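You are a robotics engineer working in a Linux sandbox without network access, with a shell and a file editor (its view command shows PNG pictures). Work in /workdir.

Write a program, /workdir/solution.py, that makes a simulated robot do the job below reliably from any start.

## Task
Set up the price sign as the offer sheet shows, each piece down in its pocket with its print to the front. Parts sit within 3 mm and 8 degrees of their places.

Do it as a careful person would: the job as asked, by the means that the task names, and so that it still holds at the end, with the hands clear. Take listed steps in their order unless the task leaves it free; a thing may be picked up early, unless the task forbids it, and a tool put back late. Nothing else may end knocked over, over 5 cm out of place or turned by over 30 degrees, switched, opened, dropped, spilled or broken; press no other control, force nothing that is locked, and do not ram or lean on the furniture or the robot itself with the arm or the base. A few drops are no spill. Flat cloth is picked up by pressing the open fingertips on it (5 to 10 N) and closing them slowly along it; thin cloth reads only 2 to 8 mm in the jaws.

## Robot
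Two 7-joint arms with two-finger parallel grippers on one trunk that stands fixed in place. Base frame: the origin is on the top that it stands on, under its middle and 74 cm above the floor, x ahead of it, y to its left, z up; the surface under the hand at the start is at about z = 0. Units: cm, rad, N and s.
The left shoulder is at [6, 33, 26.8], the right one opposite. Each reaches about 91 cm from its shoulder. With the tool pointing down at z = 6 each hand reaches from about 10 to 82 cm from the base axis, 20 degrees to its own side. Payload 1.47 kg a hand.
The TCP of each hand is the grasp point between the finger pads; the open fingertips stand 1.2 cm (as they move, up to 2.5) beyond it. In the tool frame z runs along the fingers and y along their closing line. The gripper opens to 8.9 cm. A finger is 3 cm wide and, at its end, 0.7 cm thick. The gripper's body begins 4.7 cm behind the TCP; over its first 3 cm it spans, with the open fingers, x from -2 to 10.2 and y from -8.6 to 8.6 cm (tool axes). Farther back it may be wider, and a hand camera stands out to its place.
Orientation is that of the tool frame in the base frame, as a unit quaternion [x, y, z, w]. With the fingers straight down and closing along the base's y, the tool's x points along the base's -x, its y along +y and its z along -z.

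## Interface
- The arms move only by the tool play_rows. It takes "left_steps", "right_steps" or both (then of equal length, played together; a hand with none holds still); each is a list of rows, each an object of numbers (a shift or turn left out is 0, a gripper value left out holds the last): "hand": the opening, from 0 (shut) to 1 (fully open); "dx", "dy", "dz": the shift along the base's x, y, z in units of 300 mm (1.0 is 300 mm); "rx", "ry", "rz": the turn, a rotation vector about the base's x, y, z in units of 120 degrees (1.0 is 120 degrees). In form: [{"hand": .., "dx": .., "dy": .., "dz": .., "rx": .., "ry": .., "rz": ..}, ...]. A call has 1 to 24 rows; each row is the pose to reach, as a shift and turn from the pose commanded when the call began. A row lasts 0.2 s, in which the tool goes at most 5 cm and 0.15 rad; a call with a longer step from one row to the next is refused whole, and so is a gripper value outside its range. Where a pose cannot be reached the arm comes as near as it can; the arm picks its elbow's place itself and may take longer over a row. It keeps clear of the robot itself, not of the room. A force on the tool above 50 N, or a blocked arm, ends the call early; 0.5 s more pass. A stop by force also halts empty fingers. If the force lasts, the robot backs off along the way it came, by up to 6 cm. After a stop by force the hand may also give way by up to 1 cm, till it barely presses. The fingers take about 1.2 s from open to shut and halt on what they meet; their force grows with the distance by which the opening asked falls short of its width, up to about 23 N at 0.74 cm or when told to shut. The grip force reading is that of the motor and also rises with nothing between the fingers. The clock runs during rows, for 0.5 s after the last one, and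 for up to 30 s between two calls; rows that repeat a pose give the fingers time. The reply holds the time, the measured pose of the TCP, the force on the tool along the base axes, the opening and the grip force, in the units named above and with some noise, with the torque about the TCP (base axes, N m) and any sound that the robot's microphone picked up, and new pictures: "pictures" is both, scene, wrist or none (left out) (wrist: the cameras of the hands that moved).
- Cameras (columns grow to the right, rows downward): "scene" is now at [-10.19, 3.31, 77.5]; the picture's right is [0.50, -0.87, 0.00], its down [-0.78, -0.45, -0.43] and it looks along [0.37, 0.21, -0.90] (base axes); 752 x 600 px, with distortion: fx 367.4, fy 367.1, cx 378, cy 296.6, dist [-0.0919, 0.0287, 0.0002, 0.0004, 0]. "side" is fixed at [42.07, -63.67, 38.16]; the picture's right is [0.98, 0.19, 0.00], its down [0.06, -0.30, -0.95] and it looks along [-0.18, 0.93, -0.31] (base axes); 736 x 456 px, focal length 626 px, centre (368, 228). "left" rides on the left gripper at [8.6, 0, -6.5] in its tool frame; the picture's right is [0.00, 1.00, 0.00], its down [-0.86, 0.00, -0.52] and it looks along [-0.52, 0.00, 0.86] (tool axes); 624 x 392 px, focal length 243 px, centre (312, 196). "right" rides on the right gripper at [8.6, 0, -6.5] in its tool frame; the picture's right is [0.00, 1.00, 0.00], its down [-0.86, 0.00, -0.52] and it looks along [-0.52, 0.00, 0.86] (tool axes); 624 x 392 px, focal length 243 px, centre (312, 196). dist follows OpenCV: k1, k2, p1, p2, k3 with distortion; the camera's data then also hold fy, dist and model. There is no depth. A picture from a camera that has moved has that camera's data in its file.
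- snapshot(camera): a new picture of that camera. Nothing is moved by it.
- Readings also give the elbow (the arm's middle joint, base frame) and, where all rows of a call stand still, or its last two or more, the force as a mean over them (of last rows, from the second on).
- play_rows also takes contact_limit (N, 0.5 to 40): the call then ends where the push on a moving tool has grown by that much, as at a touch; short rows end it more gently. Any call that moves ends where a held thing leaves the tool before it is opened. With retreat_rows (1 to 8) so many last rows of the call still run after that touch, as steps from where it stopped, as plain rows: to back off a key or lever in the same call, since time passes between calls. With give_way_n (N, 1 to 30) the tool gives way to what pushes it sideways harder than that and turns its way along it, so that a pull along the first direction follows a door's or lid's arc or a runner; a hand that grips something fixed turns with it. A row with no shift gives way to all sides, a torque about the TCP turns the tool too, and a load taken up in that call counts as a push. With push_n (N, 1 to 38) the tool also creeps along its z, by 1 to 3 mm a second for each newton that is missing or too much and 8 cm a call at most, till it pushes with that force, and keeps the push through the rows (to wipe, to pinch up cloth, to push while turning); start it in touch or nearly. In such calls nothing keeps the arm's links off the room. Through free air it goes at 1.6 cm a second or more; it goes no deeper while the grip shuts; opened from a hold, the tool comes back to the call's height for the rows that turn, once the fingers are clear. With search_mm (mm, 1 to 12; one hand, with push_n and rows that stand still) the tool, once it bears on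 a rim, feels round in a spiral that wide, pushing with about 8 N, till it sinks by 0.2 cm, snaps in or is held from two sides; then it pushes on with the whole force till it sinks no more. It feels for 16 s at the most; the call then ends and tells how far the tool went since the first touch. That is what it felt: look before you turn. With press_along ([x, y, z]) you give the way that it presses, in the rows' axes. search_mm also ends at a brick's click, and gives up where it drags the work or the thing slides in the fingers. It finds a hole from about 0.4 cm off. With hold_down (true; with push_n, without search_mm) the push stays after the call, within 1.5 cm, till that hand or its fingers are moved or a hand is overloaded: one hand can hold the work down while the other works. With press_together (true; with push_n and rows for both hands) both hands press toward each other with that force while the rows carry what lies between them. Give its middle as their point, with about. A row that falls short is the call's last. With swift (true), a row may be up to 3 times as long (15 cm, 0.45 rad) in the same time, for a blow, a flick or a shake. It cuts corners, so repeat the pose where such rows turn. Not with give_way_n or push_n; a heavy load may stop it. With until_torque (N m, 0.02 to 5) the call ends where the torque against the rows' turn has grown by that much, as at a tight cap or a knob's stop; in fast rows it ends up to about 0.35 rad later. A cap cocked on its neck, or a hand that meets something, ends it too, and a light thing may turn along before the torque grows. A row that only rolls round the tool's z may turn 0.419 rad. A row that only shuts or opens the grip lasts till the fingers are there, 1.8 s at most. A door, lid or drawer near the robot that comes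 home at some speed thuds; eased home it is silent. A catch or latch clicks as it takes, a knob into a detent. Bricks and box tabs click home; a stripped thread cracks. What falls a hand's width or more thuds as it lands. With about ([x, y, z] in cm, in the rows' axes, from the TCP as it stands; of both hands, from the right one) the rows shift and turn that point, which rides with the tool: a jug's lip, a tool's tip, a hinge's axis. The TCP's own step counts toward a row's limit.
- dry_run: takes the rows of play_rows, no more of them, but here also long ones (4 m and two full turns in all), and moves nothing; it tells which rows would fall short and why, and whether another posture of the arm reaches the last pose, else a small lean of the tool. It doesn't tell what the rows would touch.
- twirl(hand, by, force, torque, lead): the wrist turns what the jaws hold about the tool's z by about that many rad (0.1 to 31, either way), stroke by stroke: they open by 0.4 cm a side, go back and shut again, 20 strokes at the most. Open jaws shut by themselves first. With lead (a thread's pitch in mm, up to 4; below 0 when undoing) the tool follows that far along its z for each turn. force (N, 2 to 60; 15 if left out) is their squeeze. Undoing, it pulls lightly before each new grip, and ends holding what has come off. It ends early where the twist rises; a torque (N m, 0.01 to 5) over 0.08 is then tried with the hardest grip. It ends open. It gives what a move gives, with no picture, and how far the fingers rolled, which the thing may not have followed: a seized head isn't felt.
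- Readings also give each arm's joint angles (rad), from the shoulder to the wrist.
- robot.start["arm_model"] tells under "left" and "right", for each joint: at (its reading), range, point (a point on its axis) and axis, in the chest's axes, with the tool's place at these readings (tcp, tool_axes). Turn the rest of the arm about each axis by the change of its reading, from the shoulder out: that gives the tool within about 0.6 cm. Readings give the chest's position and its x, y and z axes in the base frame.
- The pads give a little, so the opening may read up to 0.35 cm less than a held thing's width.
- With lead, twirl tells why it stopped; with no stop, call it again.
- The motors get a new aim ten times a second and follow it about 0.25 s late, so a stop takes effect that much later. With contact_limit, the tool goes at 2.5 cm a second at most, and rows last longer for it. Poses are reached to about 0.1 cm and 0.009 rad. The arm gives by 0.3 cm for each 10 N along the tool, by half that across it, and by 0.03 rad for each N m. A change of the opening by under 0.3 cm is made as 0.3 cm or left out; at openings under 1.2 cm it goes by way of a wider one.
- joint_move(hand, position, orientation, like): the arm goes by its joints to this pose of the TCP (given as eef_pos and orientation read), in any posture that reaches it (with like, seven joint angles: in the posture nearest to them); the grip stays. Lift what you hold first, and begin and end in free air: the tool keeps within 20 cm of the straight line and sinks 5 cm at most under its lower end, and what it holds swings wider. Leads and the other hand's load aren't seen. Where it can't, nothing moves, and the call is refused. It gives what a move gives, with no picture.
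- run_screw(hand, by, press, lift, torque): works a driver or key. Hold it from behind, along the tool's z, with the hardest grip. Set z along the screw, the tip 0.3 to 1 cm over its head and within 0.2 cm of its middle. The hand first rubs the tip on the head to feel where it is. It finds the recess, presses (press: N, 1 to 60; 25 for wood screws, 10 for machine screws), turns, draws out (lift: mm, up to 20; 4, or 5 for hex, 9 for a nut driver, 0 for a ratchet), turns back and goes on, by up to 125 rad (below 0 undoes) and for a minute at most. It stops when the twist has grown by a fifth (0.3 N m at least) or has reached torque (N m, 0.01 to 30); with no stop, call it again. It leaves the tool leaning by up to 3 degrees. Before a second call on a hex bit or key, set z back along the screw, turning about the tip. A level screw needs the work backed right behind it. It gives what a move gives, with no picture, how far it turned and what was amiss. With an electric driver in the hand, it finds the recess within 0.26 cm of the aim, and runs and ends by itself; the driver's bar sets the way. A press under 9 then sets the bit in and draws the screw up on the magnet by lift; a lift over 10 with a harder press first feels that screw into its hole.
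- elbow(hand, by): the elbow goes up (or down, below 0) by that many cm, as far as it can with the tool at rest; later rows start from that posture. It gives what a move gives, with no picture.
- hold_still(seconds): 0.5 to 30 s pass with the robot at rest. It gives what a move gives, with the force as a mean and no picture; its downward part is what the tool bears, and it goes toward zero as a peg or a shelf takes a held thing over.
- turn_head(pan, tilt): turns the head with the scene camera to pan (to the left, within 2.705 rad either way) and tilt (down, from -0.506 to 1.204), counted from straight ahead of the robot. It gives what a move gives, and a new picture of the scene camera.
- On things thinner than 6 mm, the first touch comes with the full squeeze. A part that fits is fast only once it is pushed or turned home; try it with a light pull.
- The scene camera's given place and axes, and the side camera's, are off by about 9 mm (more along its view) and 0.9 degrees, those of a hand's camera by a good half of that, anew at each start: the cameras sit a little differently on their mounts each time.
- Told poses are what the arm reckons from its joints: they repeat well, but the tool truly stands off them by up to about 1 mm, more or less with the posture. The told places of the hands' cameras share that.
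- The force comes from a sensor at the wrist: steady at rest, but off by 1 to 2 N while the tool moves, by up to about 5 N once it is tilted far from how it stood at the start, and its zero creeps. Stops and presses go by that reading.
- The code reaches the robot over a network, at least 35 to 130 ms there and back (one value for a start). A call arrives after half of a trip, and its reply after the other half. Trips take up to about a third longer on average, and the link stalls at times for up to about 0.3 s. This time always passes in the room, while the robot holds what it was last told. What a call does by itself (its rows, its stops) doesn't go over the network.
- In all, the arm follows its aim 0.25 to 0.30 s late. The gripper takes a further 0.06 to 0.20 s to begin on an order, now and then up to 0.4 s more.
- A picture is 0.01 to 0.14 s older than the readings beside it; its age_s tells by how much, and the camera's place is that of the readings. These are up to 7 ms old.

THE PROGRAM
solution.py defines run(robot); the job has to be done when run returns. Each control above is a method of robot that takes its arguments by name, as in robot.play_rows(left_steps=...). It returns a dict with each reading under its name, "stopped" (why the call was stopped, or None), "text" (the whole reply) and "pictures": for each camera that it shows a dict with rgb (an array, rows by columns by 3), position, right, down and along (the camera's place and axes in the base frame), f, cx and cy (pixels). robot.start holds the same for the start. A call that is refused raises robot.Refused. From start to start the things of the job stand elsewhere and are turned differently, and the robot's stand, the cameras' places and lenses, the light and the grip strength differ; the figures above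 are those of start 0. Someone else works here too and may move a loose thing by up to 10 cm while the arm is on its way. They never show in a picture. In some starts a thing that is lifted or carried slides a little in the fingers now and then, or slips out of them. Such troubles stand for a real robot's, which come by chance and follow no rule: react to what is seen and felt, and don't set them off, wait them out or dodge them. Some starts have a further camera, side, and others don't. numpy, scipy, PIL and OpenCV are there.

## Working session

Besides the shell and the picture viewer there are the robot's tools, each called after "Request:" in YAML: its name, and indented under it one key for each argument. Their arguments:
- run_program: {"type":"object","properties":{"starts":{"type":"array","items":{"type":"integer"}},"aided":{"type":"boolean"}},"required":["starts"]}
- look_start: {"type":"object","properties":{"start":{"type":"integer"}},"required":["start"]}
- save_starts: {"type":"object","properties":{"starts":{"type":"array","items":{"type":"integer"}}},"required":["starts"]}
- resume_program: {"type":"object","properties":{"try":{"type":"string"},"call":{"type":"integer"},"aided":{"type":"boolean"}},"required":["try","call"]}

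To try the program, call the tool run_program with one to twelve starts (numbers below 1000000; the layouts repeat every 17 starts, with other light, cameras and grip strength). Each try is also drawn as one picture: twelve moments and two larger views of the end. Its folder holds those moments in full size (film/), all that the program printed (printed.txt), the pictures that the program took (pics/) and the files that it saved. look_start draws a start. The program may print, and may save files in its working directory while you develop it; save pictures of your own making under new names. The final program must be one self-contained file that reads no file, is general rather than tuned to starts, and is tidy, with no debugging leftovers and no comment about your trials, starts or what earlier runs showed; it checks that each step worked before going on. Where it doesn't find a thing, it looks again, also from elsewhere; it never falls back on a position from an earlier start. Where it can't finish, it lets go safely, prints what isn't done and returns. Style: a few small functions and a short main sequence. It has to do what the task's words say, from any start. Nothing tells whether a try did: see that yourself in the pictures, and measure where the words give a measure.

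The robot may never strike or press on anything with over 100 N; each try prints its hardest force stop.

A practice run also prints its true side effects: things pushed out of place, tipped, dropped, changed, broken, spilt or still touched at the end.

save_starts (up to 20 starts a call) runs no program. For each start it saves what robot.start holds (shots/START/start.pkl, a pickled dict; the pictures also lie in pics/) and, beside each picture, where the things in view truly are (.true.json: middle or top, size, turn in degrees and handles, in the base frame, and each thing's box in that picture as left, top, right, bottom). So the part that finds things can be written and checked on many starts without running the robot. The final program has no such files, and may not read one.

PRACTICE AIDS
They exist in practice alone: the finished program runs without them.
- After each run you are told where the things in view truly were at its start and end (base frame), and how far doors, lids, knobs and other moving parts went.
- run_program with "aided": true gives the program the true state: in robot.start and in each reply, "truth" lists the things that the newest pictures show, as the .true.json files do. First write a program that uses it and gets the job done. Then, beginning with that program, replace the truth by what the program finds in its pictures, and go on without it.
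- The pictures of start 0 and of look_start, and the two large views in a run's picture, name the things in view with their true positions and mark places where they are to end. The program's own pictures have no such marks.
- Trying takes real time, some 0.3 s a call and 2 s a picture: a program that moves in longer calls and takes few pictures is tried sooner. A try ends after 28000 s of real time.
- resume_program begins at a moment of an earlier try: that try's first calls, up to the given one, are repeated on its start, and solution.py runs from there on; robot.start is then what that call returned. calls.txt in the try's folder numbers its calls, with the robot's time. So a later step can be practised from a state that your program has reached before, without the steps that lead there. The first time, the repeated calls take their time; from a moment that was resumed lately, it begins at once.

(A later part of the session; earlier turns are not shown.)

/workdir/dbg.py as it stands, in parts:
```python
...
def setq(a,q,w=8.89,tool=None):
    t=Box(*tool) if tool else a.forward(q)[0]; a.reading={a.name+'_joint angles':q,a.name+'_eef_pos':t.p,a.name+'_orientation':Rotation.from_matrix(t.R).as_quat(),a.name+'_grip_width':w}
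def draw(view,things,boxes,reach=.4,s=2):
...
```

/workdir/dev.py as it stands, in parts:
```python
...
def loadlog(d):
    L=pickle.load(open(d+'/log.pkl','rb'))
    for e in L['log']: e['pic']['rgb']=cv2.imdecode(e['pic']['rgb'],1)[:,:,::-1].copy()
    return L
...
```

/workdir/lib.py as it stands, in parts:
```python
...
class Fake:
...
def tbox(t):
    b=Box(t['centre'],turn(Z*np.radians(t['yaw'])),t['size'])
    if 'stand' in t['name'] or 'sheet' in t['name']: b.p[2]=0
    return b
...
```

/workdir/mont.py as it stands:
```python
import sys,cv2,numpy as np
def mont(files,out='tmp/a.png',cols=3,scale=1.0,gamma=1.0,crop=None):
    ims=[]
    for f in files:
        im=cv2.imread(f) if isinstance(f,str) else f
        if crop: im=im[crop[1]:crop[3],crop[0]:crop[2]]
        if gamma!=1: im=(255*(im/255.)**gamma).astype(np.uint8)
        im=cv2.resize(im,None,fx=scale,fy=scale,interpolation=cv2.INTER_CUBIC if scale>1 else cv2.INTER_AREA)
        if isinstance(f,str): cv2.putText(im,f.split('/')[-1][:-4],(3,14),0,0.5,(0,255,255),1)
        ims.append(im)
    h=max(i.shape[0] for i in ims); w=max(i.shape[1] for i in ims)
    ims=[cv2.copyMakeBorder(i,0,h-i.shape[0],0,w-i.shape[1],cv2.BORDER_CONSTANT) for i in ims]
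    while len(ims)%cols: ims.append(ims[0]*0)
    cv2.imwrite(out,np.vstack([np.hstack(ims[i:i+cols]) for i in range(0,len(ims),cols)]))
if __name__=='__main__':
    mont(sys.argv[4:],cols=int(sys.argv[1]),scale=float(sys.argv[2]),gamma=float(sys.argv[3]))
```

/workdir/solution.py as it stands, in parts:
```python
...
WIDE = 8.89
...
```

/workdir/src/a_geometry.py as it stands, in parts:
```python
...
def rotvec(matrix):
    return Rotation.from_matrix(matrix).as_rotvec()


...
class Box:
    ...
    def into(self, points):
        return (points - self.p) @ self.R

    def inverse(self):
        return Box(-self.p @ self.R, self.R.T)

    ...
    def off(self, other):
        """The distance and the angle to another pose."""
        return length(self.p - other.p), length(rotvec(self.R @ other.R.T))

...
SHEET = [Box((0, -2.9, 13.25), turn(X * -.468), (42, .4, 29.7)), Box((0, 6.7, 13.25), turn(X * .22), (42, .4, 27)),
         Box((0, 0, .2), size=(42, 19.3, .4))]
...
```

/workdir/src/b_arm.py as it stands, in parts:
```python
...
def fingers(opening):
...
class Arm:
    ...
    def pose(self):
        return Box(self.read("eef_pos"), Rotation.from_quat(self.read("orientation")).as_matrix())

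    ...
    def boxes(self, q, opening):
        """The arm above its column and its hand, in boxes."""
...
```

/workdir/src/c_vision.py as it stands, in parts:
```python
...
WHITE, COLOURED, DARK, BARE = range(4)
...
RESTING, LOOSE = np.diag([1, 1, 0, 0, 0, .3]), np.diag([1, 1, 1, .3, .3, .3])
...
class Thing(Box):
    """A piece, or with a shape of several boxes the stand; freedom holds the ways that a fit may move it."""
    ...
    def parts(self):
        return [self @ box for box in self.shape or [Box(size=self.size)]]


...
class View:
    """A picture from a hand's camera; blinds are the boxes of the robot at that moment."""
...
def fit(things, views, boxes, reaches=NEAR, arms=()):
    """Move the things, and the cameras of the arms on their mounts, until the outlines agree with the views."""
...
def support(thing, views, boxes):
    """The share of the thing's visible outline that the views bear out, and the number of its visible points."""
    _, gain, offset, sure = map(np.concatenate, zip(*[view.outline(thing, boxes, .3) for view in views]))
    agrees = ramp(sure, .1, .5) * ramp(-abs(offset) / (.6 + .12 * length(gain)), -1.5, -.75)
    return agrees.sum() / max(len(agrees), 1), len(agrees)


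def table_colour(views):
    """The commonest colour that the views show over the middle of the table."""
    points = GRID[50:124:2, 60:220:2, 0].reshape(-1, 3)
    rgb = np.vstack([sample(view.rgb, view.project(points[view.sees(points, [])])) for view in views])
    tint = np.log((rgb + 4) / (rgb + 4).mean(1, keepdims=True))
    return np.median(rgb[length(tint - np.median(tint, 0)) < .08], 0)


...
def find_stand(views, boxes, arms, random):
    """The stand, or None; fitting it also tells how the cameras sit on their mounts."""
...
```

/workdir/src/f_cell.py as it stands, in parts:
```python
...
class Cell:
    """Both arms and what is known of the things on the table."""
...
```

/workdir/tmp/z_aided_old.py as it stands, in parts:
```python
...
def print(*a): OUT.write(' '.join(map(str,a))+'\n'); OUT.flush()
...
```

```bash
cd /workdir && cat src/d_reading.py src/e_planning.py src/f_cell.py src/z_dev.py
```

```text
# ---------------------------------------------------------------- reading the print

PANEL = SHEET[0] @ Box((0, 0, -.5), size=(35.6, .4, 20.6))  # the dark drawing of the sign on the sheet
SHARP = 4.0  # pixels per cm at which print can be read


def sheet_guesses(view):
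    """Where the sheet stands, going by the lower corners of each dark four-sided patch with cells in it."""
    contours, tree = cv2.findContours(np.uint8(view.kinds[..., DARK] > .4), cv2.RETR_CCOMP, cv2.CHAIN_APPROX_SIMPLE)
    areas, camera = np.array([cv2.contourArea(contour) for contour in contours]), view.camera
    foot = PANEL.out(Z * -PANEL.size[2] / 2)
    for index in np.flatnonzero(areas > 4000):
        corners = cv2.approxPolyDP(cv2.convexHull(contours[index]), .15 * areas[index] ** .5, True)[:, 0]
        if len(corners) == 4 and (areas[tree[0, :, 3] == index] > areas[index] / 60).sum() > 3:
            rays = np.c_[(corners - view.centre) / view.f, np.ones(4)] @ camera.R.T
            a, b = (camera.p + ray * (foot[2] - camera.p[2]) / ray[2] for ray in rays[np.argsort(rays[:, 2] / length(rays))[:2]])
            right = (b - a) * np.sign(np.cross(b - a, a - camera.p)[2])
            R = turn(Z * np.arctan2(right[1], right[0]))
            if abs(length(right) - PANEL.size[0]) < 5:
                yield Thing((a + b) / 2 - R @ foot, R, (42, 19.3, 26.5), shape=SHEET)


def find_sheet(views):
    guesses = [guess for view in views for guess in sheet_guesses(view)]
    sheet, share = best_fit(guesses, views, [], (2.5, 1.5, 1, .6, .4)) if guesses else (None, 0)
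    if share < .15:
        raise Trouble("the offer sheet is not to be seen")
    return sheet


def face_points(box, margin, step=.1):
    """A grid over the box's front, from its top left."""
    wide, high = box.size[[0, 2]] / 2 - margin
    x, z = np.meshgrid(np.arange(-wide, wide + step / 2, step), np.arange(high, -high - step / 2, -step))
    return box.out(np.dstack([x, np.full_like(x, -box.size[1] / 2 - .03), z]))


def sharpness(eye, f, box):
    """The pixels per cm that the box's front has, seen from the eye, where it is most foreshortened."""
    return -f * box.into(eye)[1] / length(eye - box.p) ** 2


def clear_views(box, views, boxes):
    """The views that show the middle of the box's front, each with its sharpness, the sharpest first."""
    points = face_points(box, min(box.size[0] / 5, 1.2), .4).reshape(-1, 3)
    ranked = sorted(((sharpness(view.camera.p, view.f, box), view) for view in views), key=lambda pair: -pair[0])
    return [(sharp, view) for sharp, view in ranked if sharp > 2 and view.sees(points, boxes).mean() > .88]


def read_print(picture):
    """The print in a picture of a face: its contrast, its shape cut to its extent, and its rise over the middle."""
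    grey = np.float32(picture.mean(-1))
    low, ground, high = np.percentile(grey, (4, 50, 96))
    ink = cv2.morphologyEx(grey * (1 if high - ground > ground - low else -1), cv2.MORPH_TOPHAT, np.ones((19, 19)))
    full = np.percentile(ink[3:-3, 3:-3], 97)
    labels, _ = ndimage.label(ink > full / 2)
    inked = (labels > 0) & ~np.isin(labels, np.r_[labels[0], labels[-1], labels[:, 0], labels[:, -1]])
    x, y, wide, high = cv2.boundingRect(np.uint8(inked & (np.bincount(labels.ravel())[labels] > 40)))
    if high < 20:
        return full / (ground + 10), None, 0
    glyph = ndimage.gaussian_filter(cv2.resize(ink[y:y + high, x:x + wide], (24, 24), interpolation=cv2.INTER_AREA), 1)
    glyph -= glyph.mean()
    return full / (ground + 10), glyph / np.linalg.norm(glyph), (len(ink) - high) / 2 - y


def read_sheet(sheet, stand, views, boxes):
    """What belongs in each pocket: a piece at its place there, with the colour and the print that the sheet shows."""
    for _, view in clear_views(sheet @ PANEL, views, boxes):
        picture = sample(view.rgb, view.project(face_points(sheet @ PANEL, -1.5)))
        value = picture.max(-1)
        labels, _ = ndimage.label(value > np.percentile(value, (10, 90)) @ (.68, .32))
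        cells = [(rows, columns) for rows, columns in ndimage.find_objects(labels)
                 if 45 < rows.stop - rows.start < 70 and columns.stop - columns.start > 40]
        cells.sort(key=lambda cell: (-round(cell[0].start / 65 - .3), cell[1].start))
        cells = [picture[cell][4:-4, 4:-4] for cell in cells]
        if len(cells) == len(POCKETS) and all(read_print(cell)[1] is not None for cell in cells):
            return [stand @ Thing(pocket.p, pocket.R, pocket.size, glyph=read_print(cell)[1],
                                  colour=view.tint(np.median(cell, (0, 1)))[0]) for pocket, cell in zip(POCKETS, cells)]
    raise Trouble("the offer sheet cannot be read")


def read_face(face, views, boxes):
    """The sharpness of the best view of the face and what read_print makes of it; an unseen face may be printed."""
    for sharp, view in clear_views(face, views, boxes)[:1]:
        points = face_points(face, .25)
        picture = sample(view.rgb, view.project(points))
        picture[~view.sees(points.reshape(-1, 3), boxes).reshape(points.shape[:2])] = np.median(picture, (0, 1))
        return sharp, *read_print(picture)
    return 0, .25, None, 0


def colour_of(piece, views, boxes):
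    points = piece.grown(-.4).surface()
    return np.median(np.vstack([view.tint(sample(view.rgb, view.project(points[view.sees(points, boxes)])))[0] for view in views]), 0)


def mismatch(piece, wanted):
    """How unlike the piece is to the wanted one: near 0 if it is the same, 0.3 if unread print may make it so."""
    likeness = .7 if piece.glyph is None or wanted.glyph is None else (piece.glyph * wanted.glyph).sum()
    hues = [thing.colour / max(length(thing.colour), .4) for thing in (piece, wanted)]
    return 1 - likeness + 2 * max(0, length(hues[0] - hues[1]) - .35) + abs(piece.size[0] - wanted.size[0])


# ---------------------------------------------------------------- planning a move

ABOVE = 3.5  # a carried piece halts this far over its place


def upward(box):
    """The box's own axis that points up the most, with its sign."""
    return np.round(box.R[2] / abs(box.R[2]).max() * .5001)


def height(box):
    return abs(box.R[2]) @ box.size


@dataclass(eq=False)
class Grasp:
    """The tool's pose in a piece's axes: as the hand comes to it, and once the fingers have squared it up."""
    meet: Box
    hold: Box
    width: float
    opening: float
    style: tuple
    cost: float


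def grasps(piece):
    """The ways to take the piece from above, the plainest first."""
    found = []
    for across in np.eye(3)[(piece.size < 5) & (abs(piece.R[2]) < .72)]:
        up = upward(Box(R=piece.R * (1 - across)))
        along = np.cross(across, up)
        width, half, top = across @ piece.size, abs(along) @ piece.size / 2, abs(up) @ piece.size / 2
        offsets = {0, half / 2, -half / 2, half - 1.6, 1.6 - half} if half > 4 else {0}
        for flip, lean, roll in itertools.product((0, np.pi), np.radians(range(-60, 61, 15)), (0, .17, -.17, .35, -.35)):
            R = np.c_[along, across, up] @ tool_axes(flip, lean)
            lowest = .25 + 1.5 * abs(np.sin(lean)) - top
            for offset, level, play in itertools.product(offsets, {max(lowest, h) for h in (min(.2, top - 2.2), .2, top - 1.3)}, (2, 1.2)):
                hold = Box(along * offset + up * level - R[:, 2] * fingertip(width), R)
                pivot = Box(up * (top + level) / 2)
                cost = 2 * lean ** 2 + 8 * abs(roll) + .1 * abs(offset) + .3 * abs(level - .2) + .3 * (width - play)
                if level < top + .2 and (width == THICK or not roll):
                    found.append(Grasp(pivot @ Box(R=turn(along * roll)) @ pivot.inverse() @ hold, hold, width,
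                                       round(width + play, 1), (*across, flip, lean, roll), cost))
    return sorted(found, key=lambda grasp: grasp.cost)


def hand_room(tool, opening, boxes):
    """How far the hand stays from the boxes on its way straight down to the pose."""
    points = tool.out(hand_points(opening))
    return clearance(np.vstack([points + Z * rise for rise in (0, 1.3, 3, 5, 8)]), boxes, 1)


def over(tool, piece, by):
    """The tool's pose raised until its fingertips are that far above the piece."""
    return tool.shifted(Z * (piece.p[2] + height(piece) / 2 + by - tool.out(hand_points(THICK))[:, 2].min()))


def routes(start, goal, things):
    """Paths for a piece from the start to over the goal: the short, low ones that pass over few things first."""
    hover, aside, found = goal.shifted(Z * ABOVE), np.cross(Z, goal.p - start.p + 1e-3), []
    quaternion = Rotation.from_matrix(goal.R @ start.R.T).as_quat(canonical=True)
    short = 2 * np.arctan2(quaternion[2], quaternion[3])
    tilt = rotvec(turn(Z * -short) @ goal.R @ start.R.T)
    yaws = [yaw for yaw in short + np.array([0, 2, -2]) * np.pi if abs(yaw) < 5]
    for bulge in (0, 8, -8, 16, -16, 26, -26):
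        middle = (start.p + goal.p) / 2 + aside / length(aside) * bulge
        track = np.vstack([np.linspace(start.p, middle, 8), np.linspace(middle, goal.p, 8)[1:]]) * (1, 1, 0)
        crossed = np.mean(np.min([box.distance(track[1:-2] + Z) for box in things], 0) < 2 + start.size[0] / 4)
        for gap, yaw, early in itertools.product((3, 7, 12, 17), yaws, (.5, 0, 1)):
            first = max(gap + height(start) / 2, start.p[2] + 2.5)
            second = max(first, gap + height(goal) / 2)
            levels = np.interp(range(15), (0, 7, 14), (first, second, max(second, hover.p[2] + 2.5)))
            cost = length(np.diff(track, axis=0)).sum() / 40 + 3 * crossed + gap / 8 + abs(yaw) / 4 + abs(early - .5)
            found.append((cost, track + np.outer(levels, Z), np.interp(range(15), (0, 7, 14), (0, early, 1)), yaw))
    for _, track, shares, yaw in sorted(found, key=lambda route: route[0]):
        yield [Box(point, turn(Z * yaw * share) @ turn(tilt * share) @ start.R) for point, share in zip(track, shares)] + [hover]


class Planner:
    """Finds ways to move one piece; boxes holds each arm's obstacles, things what stands on the table."""

    def __init__(self, piece, boxes, things):
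        self.piece, self.boxes, self.things, self.grasps = piece, boxes, things, grasps(piece)
        self.pick_room, self.pick_postures = functools.cache(self.pick_room), functools.cache(self.pick_postures)

    def pick_room(self, arm, grasp):
        pick = self.piece @ grasp.meet
        return hand_room(pick, grasp.opening, self.boxes[arm] + [self.piece]) if pick.R[2, 2] < -.45 else -1

    def pick_postures(self, arm, grasp):
        """Postures high over the piece from which the arm can come down to the grasp."""
        pick = self.piece @ grasp.meet
        path = [over(pick, self.piece, 8), pick]
        raised = (arm.solve(path[0], q) for q in arm.postures(pick, self.boxes[arm]))
        return list(itertools.islice((q for q in raised if q is not None and arm.can_follow(q, path, self.boxes[arm])), 2))

    def carry(self, arm, postures, grasp, goal):
        """A posture and the tool's path from it to over the goal, or None."""
        pick, place, boxes = self.piece @ grasp.meet, goal @ grasp.hold, self.boxes[arm]
        if not postures or next(arm.postures(place, boxes), None) is None:
            return None
        held = grasp.hold.inverse() @ Box(size=self.piece.size)
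        load = np.vstack([hand_points(grasp.width), held.surface()])
        paths = ([pose @ grasp.hold for pose in route] for route in routes(pick @ held, goal, self.things))
        free = (path for path in paths if all(clearance(pose.out(load), boxes) > 1 for pose in path[-2::-1]))
        for path in itertools.islice(free, 12):
            for q in postures:
                if arm.can_follow(q, [over(pick, self.piece, 8), pick, *path, place], boxes):
                    return q, path
        return None

    def plans(self, goal):
        """Arm, grasp, posture and path for each way to the goal: first the plain ones with room to spare."""
        arms = sorted(self.boxes, key=lambda arm: length(arm.base - .7 * self.piece.p - .3 * goal.p))
        for margin, dearest, twist in ((.45, 1.3, 1.8), (.45, 9, 9), (.15, 9, 9)):
            tried = set()
            for grasp, arm in itertools.product(self.grasps, arms):
                place = goal @ grasp.hold
                if (grasp.cost > dearest or place.R[2, 2] > -.48 or abs(place.R[2, 1]) > .1 or (arm, grasp.style) in tried
                        or length(arm.base - self.piece.p) > 85 or self.pick_room(arm, grasp) < margin
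                        or hand_room(place, round(grasp.width + 1, 1), self.boxes[arm] + [goal]) < margin):
                    continue
                tried.add((arm, grasp.style))
                way = self.carry(arm, [q for q in self.pick_postures(arm, grasp) if abs(q[4]) < twist], grasp, goal)
                if way:
                    yield arm, grasp, *way


# ---------------------------------------------------------------- the work cell

# Where the left hand looks from: TCP, heading and lean in degrees. The right hand takes the mirror images.
SURVEY = [((47, 53, 33), -120, 0), ((46, 42, 33), -150, 20), ((50, 28, 38), 165, 5), ((33, 30, 33), 150, 10),
          ((37, 20, 33), 0, 35), ((15, 5, 33), 30, -5), ((12, 57, 33), -60, 10)]
UNSEEN = [TABLE.shifted(Z * 18), Box((90, 0, 0), size=(64, 300, 58))]  # kept clear of until the table is surveyed


class Cell:
    """Both arms and what is known of the things on the table."""

    def __init__(self, robot):
        self.arms = [Arm(robot, name) for name in ("left", "right")]
        self.random = np.random.default_rng(0)
        self.posts = POST + self.arms[0].column + self.arms[1].column
        self.sheet, self.stand, self.pieces, self.views = None, None, [], []

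    def other(self, arm):
        return self.arms[arm is self.arms[0]]

    def things(self, but=None):
        return parts_of(thing for thing in (self.sheet, self.stand, *self.pieces) if thing and thing is not but)

    def obstacles(self, arm, but=None):
        """What the arm has to keep clear of while the other one is parked."""
        return [TABLE] + self.posts + self.things(but) + self.other(arm).boxes(PARKED, WIDE) + UNSEEN * (not self.pieces)

    def park(self, arm):
        other = self.other(arm)
        if abs(arm.joints - PARKED).max() > .2 and not arm.travel(
                arm.forward(PARKED)[0], PARKED, self.obstacles(arm) + other.boxes(other.joints, other.opening)):
            raise Trouble(f"the {arm.name} arm finds no way to park")

    def go(self, arm, goal, postures=None):
        """Bring the arm's empty hand to the goal; tells whether it could."""
        boxes = self.obstacles(arm)
        if clearance(goal.out(hand_points(arm.opening)), boxes) < 1:
            return False
        for q in itertools.islice(postures or arm.postures(goal, boxes), 2):
            self.park(self.other(arm))
            if arm.travel(goal, q, boxes):
                return True
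        return False

    def look(self, arm):
        picture, other = arm.robot.snapshot(camera=arm.name)["pictures"][arm.name], self.other(arm)
        blinds = self.posts + other.boxes(other.joints, other.opening) + arm.boxes(arm.joints, WIDE)[:5]
        return View(arm, picture, blinds + [arm.pose @ box for box in fingers(arm.opening)])

    def look_round(self, jitter):
        for arm in self.arms:
            arm.grip(WIDE)
            for place, heading, lean in SURVEY:
                shift, spin = self.random.uniform(-1, 1, 3) * (4, 4, 0), self.random.uniform(-20, 20)
                R = tool_axes(np.radians(heading * arm.side + spin * jitter), np.radians(lean))
                if self.go(arm, Box(np.array(place) * (1, arm.side, 1) + shift * jitter, R)):
                    self.views.append(self.look(arm))

    def look_at(self, face, arms):
        """Take a picture of the face from the best place within reach; tells whether there was one."""
        boxes, points, places = self.posts + self.things(), face_points(face, .9, .5).reshape(-1, 3), []
        for heading, lean, distance in itertools.product(np.radians(range(0, 360, 15)), np.radians((40, 25, 10, -5)), (17, 22, 28)):
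            R = tool_axes(heading, lean)
            eye = face.p - R @ CAMERA.R @ (0, -.22, .975) * distance
            sharp = sharpness(eye, self.views[0].f, face)
            if sharp > SHARP + .3 and min(length(view.camera.p - eye) for view in self.views) > 4:
                places.append((min(sharp, 6) + distance / 40 + sharp / 20, eye, Box(eye - R @ CAMERA.p, R)))
        for _, eye, goal in sorted(places, key=lambda place: -place[0]):
            for arm in arms if not hidden(eye, points, boxes).any() else []:
                if length(goal.p - arm.base) < 65 and self.go(arm, goal):
                    self.views.append(self.look(arm))
                    return True
        return False

# ---- dev harness
import pickle,time,traceback
LOG=[]; OUT=open('out.txt','w'); TRUTH={}; TAG=['']
def say(*a): OUT.write(' '.join(map(str,a))+'\n'); OUT.flush()
np.set_printoptions(suppress=True,linewidth=200,precision=2)
class Spy:
    def __init__(s,robot): s.robot=robot; s.start=robot.start; s.Refused=robot.Refused; s.t=0
    def __getattr__(s,k):
        f=getattr(s.robot,k)
        def g(**kw):
            try: r=f(**kw)
            except s.robot.Refused as e:
                say('   REFUSED',k,np.array(kw.get('position',0)),np.array(kw.get('like',0)),str(e)[:150]); raise
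            for t in r.get('truth') or []: TRUTH[t['name']]=t
            s.t=r.get('t',s.t)
            if r.get('stopped'): say('   STOPPED',k,'t',s.t,r['stopped'][:120])
            if k=='dry_run' and 'fall short' in r['text']: say('   SHORT',r['text'][:260].replace('\n',' '))
            if k=='snapshot': s.last=r
            return r
        return g
_look=Cell.look
def look(self,arm):
    v=_look(self,arm); r=arm.robot.last; pic=dict(r['pictures'][arm.name]); pic['rgb']=cv2.imencode('.png',pic['rgb'][:,:,::-1])[1]
    LOG.append(dict(tag=sys._getframe(1).f_code.co_name,arm=arm.name,pic=pic,tool=(arm.pose.p,arm.pose.R),w=arm.opening,q=arm.joints,oq=self.other(arm).joints,truth=r.get('truth'),t=arm.reading['t'],mount=arm.mount.copy(),blinds=[(b.p,b.R,b.size) for b in v.blinds]))
    return v
Cell.look=look
import sys
def run(robot):
    robot=Spy(robot)
    try: run_(robot)
    except Exception: say(traceback.format_exc()); print('EXCEPTION')
    finally: pickle.dump(dict(log=LOG,start={k:v for k,v in robot.start.items() if k!='pictures'}),open('log.pkl','wb'))
def run_(robot):
    for t in robot.start['truth']: TRUTH[t['name']]=t
    c=Cell(robot); c.look_round(0); say('views',len(c.views),robot.t)
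    def tb(n):
        t=TRUTH[n]; return Thing(np.array(t['centre'])*(1,1,t['size'][2]<6),turn(Z*np.radians(t['yaw'])),t['size'])
    c.sheet=replace(tb('offer sheet'),shape=SHEET); c.stand=replace(tb('price sign stand'),shape=TIERS+RIMS)
    c.pieces=[tb(n) for n in TRUTH if TRUTH[n]['size'][2]<6]
    for p in sorted(c.pieces,key=lambda p:p.p[1]):
        s=best_picture(p,c.views,c.things(p),0)[0]
        if s<SHARP:
            t0=time.process_time(); ok=c.look_at(p,sorted(c.arms,key=lambda a:length(a.base-p.p))); say('look',p.p,round(s,1),ok,round(best_picture(p,c.views,c.things(p),0)[0],1),LOG[-1]['arm'],LOG[-1]['q'],robot.t,round(time.process_time()-t0,1))
    for a in c.arms: c.park(a)
```

```bash
cd /workdir; echo ------; grep -n "^def \|^class " tmp/z_aided_old.py; cat lib.py dbg.py
```

```text
------
5:def print(*a): OUT.write(' '.join(map(str,a))+'\n'); OUT.flush()
6:def snap(arm,tag):
13:def tbox(n):
17:def run(robot):
20:def run_(robot):
import glob,pickle,json,time,sys
exec(''.join(open(f).read() for f in sorted(glob.glob('/workdir/src/[a-y]*.py'))))
from mont import mont
np.set_printoptions(suppress=True,linewidth=200,precision=2)
class Fake:
    class Refused(Exception): pass
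    def __init__(s,start): s.start=start
def truth_of(n):
    T={}
    for f in glob.glob(f'/workdir/shots/{n}/pics/*.true.json'):
        for t in json.load(open(f))['things']: T[t['name']]=t
    return T
def tbox(t):
    b=Box(t['centre'],turn(Z*np.radians(t['yaw'])),t['size'])
    if 'stand' in t['name'] or 'sheet' in t['name']: b.p[2]=0
    return b
def start_of(n): return pickle.load(open(f'/workdir/shots/{n}/start.pkl','rb'))
from lib import *
def setq(a,q,w=8.89,tool=None):
    t=Box(*tool) if tool else a.forward(q)[0]; a.reading={a.name+'_joint angles':q,a.name+'_eef_pos':t.p,a.name+'_orientation':Rotation.from_matrix(t.R).as_quat(),a.name+'_grip_width':w}
def draw(view,things,boxes,reach=.4,s=2):
    im=cv2.resize(np.uint8(view.rgb[:,:,::-1]),None,fx=s,fy=s,interpolation=cv2.INTER_CUBIC)
    for t in things:
        P,g,off,sure=view.outline(t,boxes+parts_of(o for o in things if o is not t),reach)
        if not len(P): continue
        uv=view.project(P); uv2=view.project(P+g/length(g)[:,None]**2*off[:,None])
        for a,b,w in zip(uv,uv2,sure):
            a=tuple(np.int32((a+.5)*s)); b=tuple(np.int32((b+.5)*s))
            if w>.1: cv2.line(im,a,b,(0,int(255*w),255-int(255*w)),1)
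            cv2.circle(im,a,1,(0,255,255) if w>.1 else (255,0,255),-1)
    return im
def kinds(view,boxes):
    k=view.kinds; im=k[...,0:1]*np.array([255,255,255])+k[...,1:2]*np.array([0,0,255])+k[...,3:]*np.array([200,120,0])
    m=view.over_table(boxes)[...,None]; return np.uint8(im*(.5+.5*m)+(1-m)*np.array([0,60,0]))
def oldviews(d):
    from dev import loadlog
    L=loadlog(d); r=Fake(L['start']); arms=[Arm(r,n) for n in('left','right')]; T={}; views=[]
    for t in L['start']['truth']: T[t['name']]=t
    for e in L['log']:
        if e['tag']!='survey': continue
        for t in e['truth']: T[t['name']]=t
        a=arms[e['arm']=='right']; setq(a,e['q'],e['w'],e['tool'])
        views.append(View(a,e['pic'],POST+arms[0].column+arms[1].column+a.links()[:-1]+[a.pose@f for f in fingers(e['w'])]))
    return arms,views,T,L
def newviews(d,tags=None):
    from dev import loadlog
    L=loadlog(d); r=Fake(L['start']); c=Cell(r); T={}; views=[]
    for t in L['start'].get('truth') or []: T[t['name']]=t
    for e in L['log']:
        if tags and e['tag'] not in tags: continue
        if e['tag'] in('look_round','look_at'):
            for t in e['truth'] or []: T.setdefault(t['name'],t)
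        a=c.arms[e['arm']=='right']; setq(a,e['q'],e['w'],e['tool'])
        v=View(a,e['pic'],[Box(*b) for b in e['blinds']]); v.e=e; views.append(v)
    for a in c.arms: a.table_colour=table_colour([v for v in views if v.arm is a][:7])
    return c,views,T,L
```

View /workdir/start0/pics/000_scene.png

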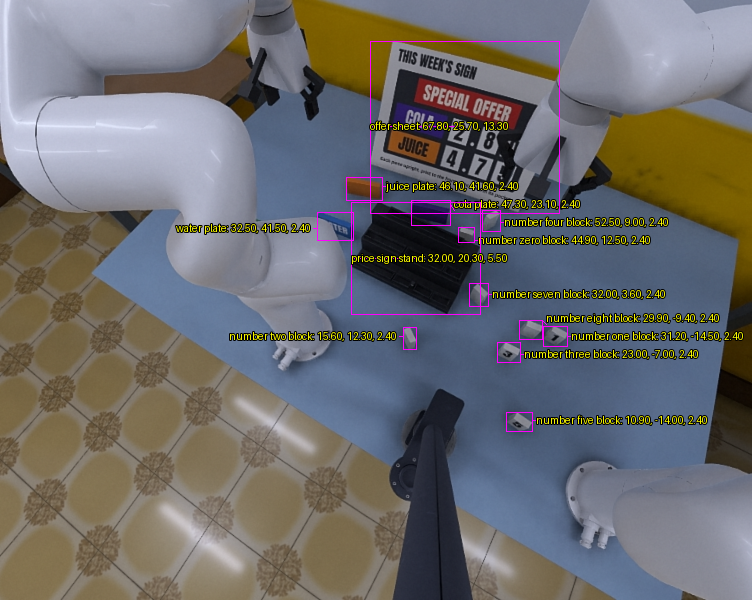

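```bash
cd /workdir && cat t13.py; echo -----; cat t16.py; echo -----; sed -n 20,200p tmp/z_aided_old.py; cat dev.py; ls runs
```

```text
from dbg import *
ORDER=['juice plate','number four block','number seven block','number five block','cola plate','number two block','number eight block','number zero block','offer header']
for d in sys.argv[1:]:
    c,views,T,L=newviews(d); S=[v for v in views if v.e['tag']=='look_round'][:14]
    s=find_sheet(S); sheet=s.parts(); stand=find_stand(S,sheet,c.arms,c.random); pieces=find_pieces(S,stand,sheet+c.posts,c.random); fit([stand]+pieces,views,sheet,(.4,.3,.3),c.arms)
    W=read_sheet(s,stand,S,parts_of([stand]+pieces)); print(d,len(pieces),(s.p-tbox(T['offer sheet']).p).round(1),round(support(s,S,[])[0],2),(stand.p-tbox(T['price sign stand']).p).round(2))
    for p in pieces:
        k=min((k for k in T if T[k]['size'][2]==4.8),key=lambda k:length(T[k]['centre']-p.p)); t=tbox(T[k])
        if p.R[:,0]@t.R[:,0]<0: p.R=turn(Z*np.pi)@p.R
        B=sheet+parts_of(o for o in [stand]+pieces if o is not p); p.colour=colour_of(p,views,B)
        sh,con,p.glyph,rise=read_face(p,views,B); back=read_face(replace(p,R=turn(Z*np.pi)@p.R),views,B)
        m=np.array([mismatch(p,w) for w in W]); own=m[ORDER.index(k)] if k in ORDER else np.nan
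        if k in ORDER: m[ORDER.index(k)]=9
        print('  %-8s err %.2f sharp %.1f con %.2f rise %.1f own %.2f next %.2f %-6s back %.1f %.2f dcol %.2f'%(k.replace('number ','')[:8],length(p.p-t.p),sh,con,rise,own,m.min(),ORDER[m.argmin()].replace('number ','')[:6],back[0],back[1],length(p.colour-W[ORDER.index(k)].colour) if k in ORDER else np.nan))
-----
from dbg import *
ORDER=['juice plate','number four block','number seven block','number five block','cola plate','number two block','number eight block','number zero block','offer header']
def world(n):
    T=truth_of(n); c=Cell(Fake(start_of(n)))
    def tb(k): b=tbox(T[k]); return Thing(b.p,b.R,b.size)
    c.sheet=replace(tb('offer sheet'),shape=SHEET); c.stand=replace(tb('price sign stand'),shape=TIERS+RIMS)
    P={k:tb(k) for k in T if T[k]['size'][2]<6}; c.pieces=list(P.values()); return c,P
if __name__=='__main__':
  for n in map(int,sys.argv[1:]):
    c,P=world(n); out=[]
    for k,pk in zip(ORDER,POCKETS):
        if k not in P: out.append(k+' unknown'); continue
        p=P[k]; goal=c.stand@pk; t0=time.time(); pl=next(Planner(p,{a:c.obstacles(a,p) for a in c.arms},c.things(p)).plans(goal),None); dt=time.time()-t0
        if pl is None: out.append('NONE %s %s %.0fs'%(k,p.p[:2],dt))
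        else:
            arm,g,q,path=pl
            if g.cost>.2 or dt>2 or abs(q[4])>1.3: out.append('%s %s %s lean %d roll %d cost %.1f q5 %.1f z %.0f %.0fs'%(k.replace('number ','')[:5],p.p[:2].round(),arm.name[0],np.degrees(g.style[4]),np.degrees(g.style[5]),g.cost,q[4],path[7].p[2],dt))
        p.p,p.R=goal.p,goal.R
    print(n,' | '.join(out),flush=True)
-----
def run_(robot):
    for t in robot.start['truth']: TRUTH[t['name']]=t
    arms=[Arm(robot,n) for n in('left','right')]
    def go(a,goal,obst=()):
        for q in a.postures(goal):
            if a.link_room(q,obst)<0: continue
            try:
                s=a.swing(goal,q)
                if s: print('stopped',s)
                return True
            except robot.Refused as e: print('refused',a.name,goal.p,q.round(2))
    def park(a):
        s=np.sign(a.base[1]); go(a,Box((28,s*52,34),tool_axes(s*2.6)))
    for a in arms: a.line(a.pose.shifted(Z*max(0,33-a.pose.p[2])))
    park(arms[1])
    for a in arms:
        s=np.sign(a.base[1])
        for p,h,l in SURVEY:
            if go(a,Box(np.array(p)*(1,s,1),tool_axes(np.radians(h*s),np.radians(l)))): snap(a,'survey')
        park(a)
    for name,(pp,length) in zip(ORDER,POCKETS):
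      for attempt in range(2):
        stand=tbox('price sign stand'); stand.p[2]=0; sheet=tbox('offer sheet'); sheet.p[2]=0
        fixed=[TABLE,*POST,*arms[0].column,*arms[1].column,*[stand@Box(p,size=s) for p,s in TIERS+RIMS],sheet@Box((0,-2.9,13.25),turn(X*-.468),(42,.4,29.7))]
        obst=fixed+[tbox(n) for n in TRUTH if n!=name and TRUTH[n]['size'][2]<10]
        piece=tbox(name); goal=stand@Box(pp,size=piece.size)
        if TRUTH[name]['tilt']>5: print('NOT UPRIGHT',TRUTH[name]); break
        cands=[]
        for w in(3.4,2.6):
          H=hand_points(w); H2=hand_points(2.2)
          for flip in(0,np.pi):
            for lean in np.radians(np.arange(-60,61,10)):
                for off in {0,*([-length/4,length/4,-length/2+1.6,length/2-1.6] if length>4 else [])}:
                    R=tool_axes(flip,lean); g=Box(np.array([off,0,.2])-R[:,2]*TIP,R)
                    c1=min(clearance((piece@g).shifted(Z*h).out(H),obst) for h in(0,1.5,3,5,8,12))
                    c2=min(clearance((goal@g).shifted(Z*h).out(H2),obst) for h in(0,2,4))
                    if min(c1,c2)>.15: cands.append((abs(lean)*2+abs(off)*.1+(3.4-w)*.3+2*max(0,.9-c1)+2*max(0,.7-c2),g,w,lean,off,c1,c2))
        cands.sort(key=lambda c:c[0]); plans=[]
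        for c in cands:
            if len(plans)>20 and c[0]>sorted(p[0] for p in plans)[10]: break
            g=c[1]
            for a in arms:
                def best(pose,up):
                    for k,q in enumerate(a.postures(pose)):
                        q2=a.solve(pose.shifted(Z*up),q)
                        if q2 is None: continue
                        room=min(a.link_room(x,obst) for x in(q,q2))
                        if room>0: return q2,.15*max(0,4-room)+.2*(abs(q[2])+abs(q[4])*.5)+max(0,abs(q[6])-2.6)+2*max(0,q[3]-2.9)
                if np.linalg.norm((piece.p-a.base)[:2])>80: continue
                b1=best(piece@g,13); b2=b1 and best(goal@g,6)
                if b2: plans.append((c[0]+b1[1]+b2[1]+np.linalg.norm(piece.p-a.base)*.005,a,c,b1[0],b2[0]))
        plans.sort(key=lambda p:p[0])
        for cost,a,c,q1,q2 in plans[:30]:
            g=c[1]
            for o in arms:
                if o is not a and abs(o.pose.p[1])<50: park(o)
            if a.pose.p[2]<22: a.line(a.pose.shifted(Z*(22-a.pose.p[2])))
            try: a.swing((piece@g).shifted(Z*13),q1)
            except robot.Refused: print('  refused',a.name,np.round(c[2:],2),q1.round(2)); continue
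            if a.reaches(piece@g): break
            print('  no descent',a.name,np.round(c[2:],2),q1.round(2))
        else: print('NO PLAN',name,len(cands),len(plans)); break
        print(name,a.name,'cost %.2f'%cost,'w,lean,off,c1,c2',np.round(c[2:],2),q1.round(2),q2.round(2),'t',a.reading['t'])
        a.grip(c[2]); a.line((piece@g).shifted(Z*4.5)); snap(a,'hover '+name)
        if np.linalg.norm(tbox(name).p-piece.p)>.3: print('MOVED',piece.p,TRUTH[name]); a.line((piece@g).shifted(Z*13)); continue
        s=a.line(piece@g,1.0,contact_limit=6)
        w=a.grip(0); 
        if s or abs(w-1.3)>.25: print('  grasp',s,w,a.read('finger_force'))
        s=a.line((piece@g).shifted(Z*13))
        if s: print('LIFT',s,a.reading['text'][:300]); snap(a,'lost'); print(TRUTH[name]); a.grip(4); continue
        try:
            try: s=a.swing((goal@g).shifted(Z*max(6,18-(goal@g).p[2])),q2)
            except robot.Refused:
                print('   via'); s=a.line(a.pose.shifted(Z*10)); top=(goal@g).shifted(Z*(30-(goal@g).p[2])); q3=a.solve(top,q2); q0=a.read('joint angles')
                for t in(.25,.5,.75,1):
                    q=q0+(q3-q0)*t; s=s or a.swing(a.forward(q)[0],q)
                s=s or a.line((goal@g).shifted(Z*6))
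        except robot.Refused: print('CARRY refused'); a.line(piece@g); a.grip(3); a.line((piece@g).shifted(Z*13)); break
        if s: print('CARRY',s,a.pose.p,a.reading['t']); a.call('hold_still',seconds=1); robot.snapshot(camera='scene'); snap(a,'lost'); print(TRUTH[name]); a.grip(4); continue
        s=a.line((goal@g).shifted(Z*2.5)); snap(a,'held '+name)
        held=tbox(name); d=(a.pose@g.inverse()).into(held.p); print('   in hand',d.round(2),TRUTH[name]['yaw'],TRUTH[name]['tilt'],'w',a.read('grip_width'),'F',a.read('force'),s or '')
        if abs(d).max()>3: a.grip(4); continue
        s=a.line(a.pose.shifted(goal.p+Z*2.5-held.p))
        s=a.line(a.pose.shifted(Z*-2.4),.25,contact_limit=8); f=a.read('force')
        a.grip(2.4); a.line(a.pose.shifted(Z*5)); snap(a,'placed '+name)
        print('   placed',s,f,stand.into(tbox(name).p).round(2),TRUTH[name]['yaw'],TRUTH[name]['tilt'],'aim',pp)
        a.line(a.pose.shifted(Z*4))
        break
    a=arms[0]; park(arms[1]); a.line(a.pose.shifted(Z*max(0,24-a.pose.p[2]))); a.grip(8.9)
    if go(a,Box(stand.p+(-10,0,21),tool_axes(0,.1))): snap(a,'final')
    park(a)
import pickle,glob,cv2,numpy as np
from mont import mont
np.set_printoptions(suppress=True,linewidth=200,precision=3)
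def loadlog(d):
    L=pickle.load(open(d+'/log.pkl','rb'))
    for e in L['log']: e['pic']['rgb']=cv2.imdecode(e['pic']['rgb'],1)[:,:,::-1].copy()
    return L
RUNS=['runs/006_start0']+sorted(glob.glob('runs/007_start*'))
002_start1
003_start7
004_start7
005_start0
006_start0
007_start1
007_start2
007_start3
007_start4
007_start5
007_start6
007_start7
007_start8
008_start0
008_start5
008_start8
```

```bash
cd /workdir
cat > t20.py <<'E'
# hover / held / placed fits on the old aided logs
from dbg import *
from dev import loadlog
def load(d):
    L=loadlog(d); r=Fake(L['start']); c=Cell(r); T={}; views=[]
    for t in L['start']['truth']: T[t['name']]=t
    for e in L['log']:
        a=c.arms[e['arm']=='right']; setq(a,e['q'],e['w'],e['tool'])
        v=View(a,e['pic'],c.posts+a.boxes(a.joints,WIDE)[:5]+[a.pose@f for f in fingers(a.opening)]); v.e=e; v.tool=a.pose
        for t in e['truth']: T[t['name']]=t
        v.T=dict(T); views.append(v)
    S=[v for v in views if v.e['tag']=='survey']
    for a in c.arms: a.table_colour=table_colour([v for v in S if v.arm is a])
    T=S[-1].T; sheet=replace(thing(T,'offer sheet'),shape=SHEET)
    stand=find_stand(S,sheet.parts(),c.arms,c.random); ps=[thing(T,k) for k in T if T[k]['size'][2]==4.8]
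    fit([stand]+ps,S,sheet.parts(),(.4,.3,.3),c.arms)
    c.stand,c.sheet=stand,sheet; c.found={k:p for k,p in zip([k for k in T if T[k]['size'][2]==4.8],ps)}
    return c,S,views
def thing(T,k):
    b=tbox(T[k]); return Thing(b.p,b.R,b.size,WHITE if 'number' in k else COLOURED)
if __name__=='__main__':
  for d in sys.argv[1:]:
    c,S,views=load(d); print(d,(c.stand.p-thing(S[-1].T,'price sign stand').p).round(2))
    for v in views:
        tag,_,k=v.e['tag'].partition(' ')
        if tag not in('hover','held','placed'): continue
        t=thing(v.T,k); others=[thing(v.T,n) for n in v.T if n!=k and v.T[n]['size'][2]==4.8]; B=c.stand.parts()+c.sheet.parts()+others
        if tag=='hover':
            p=replace(c.found[k]); e0=t.into(p.p); fit([p],S+[v],B); s='%-7s hov %s>%s %.2f'%(k.replace('number ','')[:7],e0[:2],t.into(p.p)[:2],support(p,[v],B)[0])
        if tag=='held':
            R=v.tool.R; F=np.zeros((6,6)); F[:3,:3]=R*(1,0,1); F[3:,3:]=R*(0,.3,0)
            p=replace(t,p=t.p+Z*.5,freedom=F); fit([p],[v],B,(1,.7,.5,.3,.3)); sup=support(p,[v],B)
            st=replace(c.stand); s0=support(st,[v],others+[t]); fit([st],[v],others+[t])
            s+=' | held %s pitch %.1f %.2f/%d stand %.2f/%d %s'%(t.into(p.p)[[0,2]],np.degrees(rotvec(t.R.T@p.R)[1]),*sup,*s0,(st.p-c.stand.p)[:2])
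        if tag=='placed':
            p=replace(t,freedom=LOOSE); s0=support(p,[v],B); fit([p],[v],B); print(s,'| put %.2f/%d %.2f %.0f'%(*s0,p.off(t)[0],np.degrees(p.off(t)[1])))
E
OMP_NUM_THREADS=1 timeout 500 python3 t20.py runs/006_start0 runs/007_start5 runs/007_start3
```

```text
runs/006_start0 [ 0.01 -0.01  0.  ]
juice p hov [ 0.045 -0.062]>[ 0.026 -0.067] 1.00 | held [-0.141 -0.07 ] pitch 1.4 0.63/36 stand 1.00/42 [-0.009  0.088] | put 0.71/45 0.06 1
four bl hov [ 0.066 -0.023]>[0.046 0.013] 0.97 | held [-0.043 -0.049] pitch 0.7 0.98/18 stand 0.85/28 [-0.008  0.406] | put 0.91/23 0.10 1
seven b hov [ 0.014 -0.048]>[ 0.057 -0.022] 1.00 | held [0.062 0.014] pitch 0.5 0.88/16 stand 0.92/32 [0.039 0.06 ] | put 0.98/25 0.14 1
five bl hov [ 0.049 -0.037]>[ 0.045 -0.025] 0.99 | held [ 0.017 -0.129] pitch 0.4 0.85/11 stand 0.88/60 [0.016 0.196] | put 0.87/22 0.17 4
cola pl hov [-0.006 -0.069]>[ 0.002 -0.046] 0.92 | held [-0.02 -0.07] pitch -1.7 0.86/36 stand 0.44/109 [0.07  0.038] | put 0.86/45 0.08 1
two blo hov [-0.084 -0.001]>[-0.079  0.013] 0.99 | held [-0.168 -0.138] pitch -6.3 1.00/14 stand 0.81/72 [-0.044 -0.009] | put 0.94/25 0.19 3
eight b hov [ 0.005 -0.017]>[-0.02  0.01] 0.97 | held [-0.114 -0.022] pitch -1.3 1.00/22 stand 0.73/67 [-0.001  0.171] | put 0.99/25 0.13 2
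zero bl hov [ 0.039 -0.033]>[ 0.007 -0.026] 1.00 | held [-0.212 -0.038] pitch -0.8 0.88/24 stand 0.84/65 [0.017 0.153] | put 0.88/25 0.29 1
runs/007_start5 [-0.02 -0.07  0.  ]
juice p hov [-0.03  -0.076]>[-0.026 -0.034] 1.00 | held [0.144 0.141] pitch -2.4 0.69/35 stand 0.97/37 [ 0.012 -0.129] | put 0.84/45 0.12 1
seven b hov [-0.118  0.084]>[-0.121  0.064] 0.90 | held [-0.56  0.49] pitch 12.5 0.80/22 stand 0.86/60 [0.093 0.237] | put 0.98/25 0.09 1
cola pl hov [ 0.094 -0.076]>[ 0.089 -0.109] 1.00 | held [0.028 0.08 ] pitch 0.6 0.79/36 stand 0.85/123 [ 0.008 -0.025] | put 0.90/45 0.18 1
two blo hov [0.105 0.069]>[0.1   0.094] 0.94 | held [-0.11   0.335] pitch -5.8 0.84/20 stand 0.54/89 [0.09  0.445] | put 0.87/23 0.13 3
eight b hov [-0.042 -0.122]>[-0.046 -0.091] 0.99 | held [ 0.315 -0.126] pitch 3.3 1.00/14 stand 0.73/88 [-0.002  0.091] | put 0.98/25 0.12 2
zero bl hov [0.083 0.064]>[0.093 0.088] 1.00 | held [-0.757  0.477] pitch 4.9 0.75/21 stand 0.73/90 [0.097 0.107] | put 0.97/23 0.06 1
runs/007_start3 [0.08 0.04 0.  ]
juice p hov [-0.005 -0.037]>[ 0.007 -0.051] 1.00 | held [-0.103  0.042] pitch 1.2 0.65/31 stand 0.52/75 [-0.39   0.151] | put 0.98/45 0.10 0
four bl hov [-0.046  0.031]>[-0.045  0.015] 0.97 | held [ 0.087 -0.018] pitch 3.6 0.97/13 stand 0.78/32 [-0.06   0.571] | put 0.89/23 0.13 1
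five bl hov [-0.001  0.078]>[0.005 0.025] 0.97 | held [0.186 0.118] pitch -5.5 0.81/16 stand 0.86/77 [ 0.002 -0.015] | put 1.00/25 0.47 0
cola pl hov [ 0.057 -0.035]>[ 0.044 -0.019] 0.91 | held [ 0.018 -0.018] pitch 0.2 0.81/42 stand 0.82/114 [-0.081  0.036] | put 0.93/45 0.13 1
two blo hov [0.139 0.022]>[0.139 0.003] 1.00 | held [-0.105 -0.09 ] pitch -2.6 1.00/16 stand 0.90/53 [-0.072  0.191] | put 0.98/25 0.19 1
eight b hov [0.092 0.018]>[ 0.084 -0.015] 0.99 | held [-0.036 -0.124] pitch -1.6 1.00/19 stand 0.89/77 [-0.083  0.166] | put 0.93/25 0.17 1
zero bl hov [-0.007 -0.089]>[-0.018 -0.086] 0.91 | held [-0.126  0.185] pitch -7.6 0.86/14 stand 0.84/120 [-0.024  0.12 ] | put 0.88/25 0.11 2
offer h hov [-0.032  0.027]>[-0.005 -0.033] 1.00 | held [0.128 0.023] pitch -0.1 0.89/63 stand 0.56/44 [ 0.062 -0.318] | put 0.71/71 0.19 1
```

```bash
cd /workdir && cat > t21.py <<'E'
from t20 import *
c,S,views=load('runs/007_start5'); ims=[]
for v in views:
    tag,_,k=v.e['tag'].partition(' ')
    if tag=='held':
        t=thing(v.T,k); others=[thing(v.T,n) for n in v.T if n!=k and v.T[n]['size'][2]==4.8]; B=c.stand.parts()+c.sheet.parts()+others
        print(k,v.T[k]['tilt'],(v.tool.inverse()@t).p)
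        ims.append(draw(v,[t],B,.5,3)[200:1176,636:1236])
cv2.imwrite('tmp/a.png',cv2.resize(np.hstack(ims[:6]),None,fx=.5,fy=.5,interpolation=cv2.INTER_AREA))
E
OMP_NUM_THREADS=1 timeout 500 python3 t21.py
```

```text
juice plate 0 [-2.174 -0.02   2.627]
number seven block 0 [ 0.122 -0.024  2.543]
cola plate 1 [-0.004 -0.044  2.63 ]
number two block 0 [ 0.016 -0.017  3.09 ]
number eight block 0 [0.048 0.029 2.67 ]
number zero block 0 [-0.045 -0.02   2.61 ]
```

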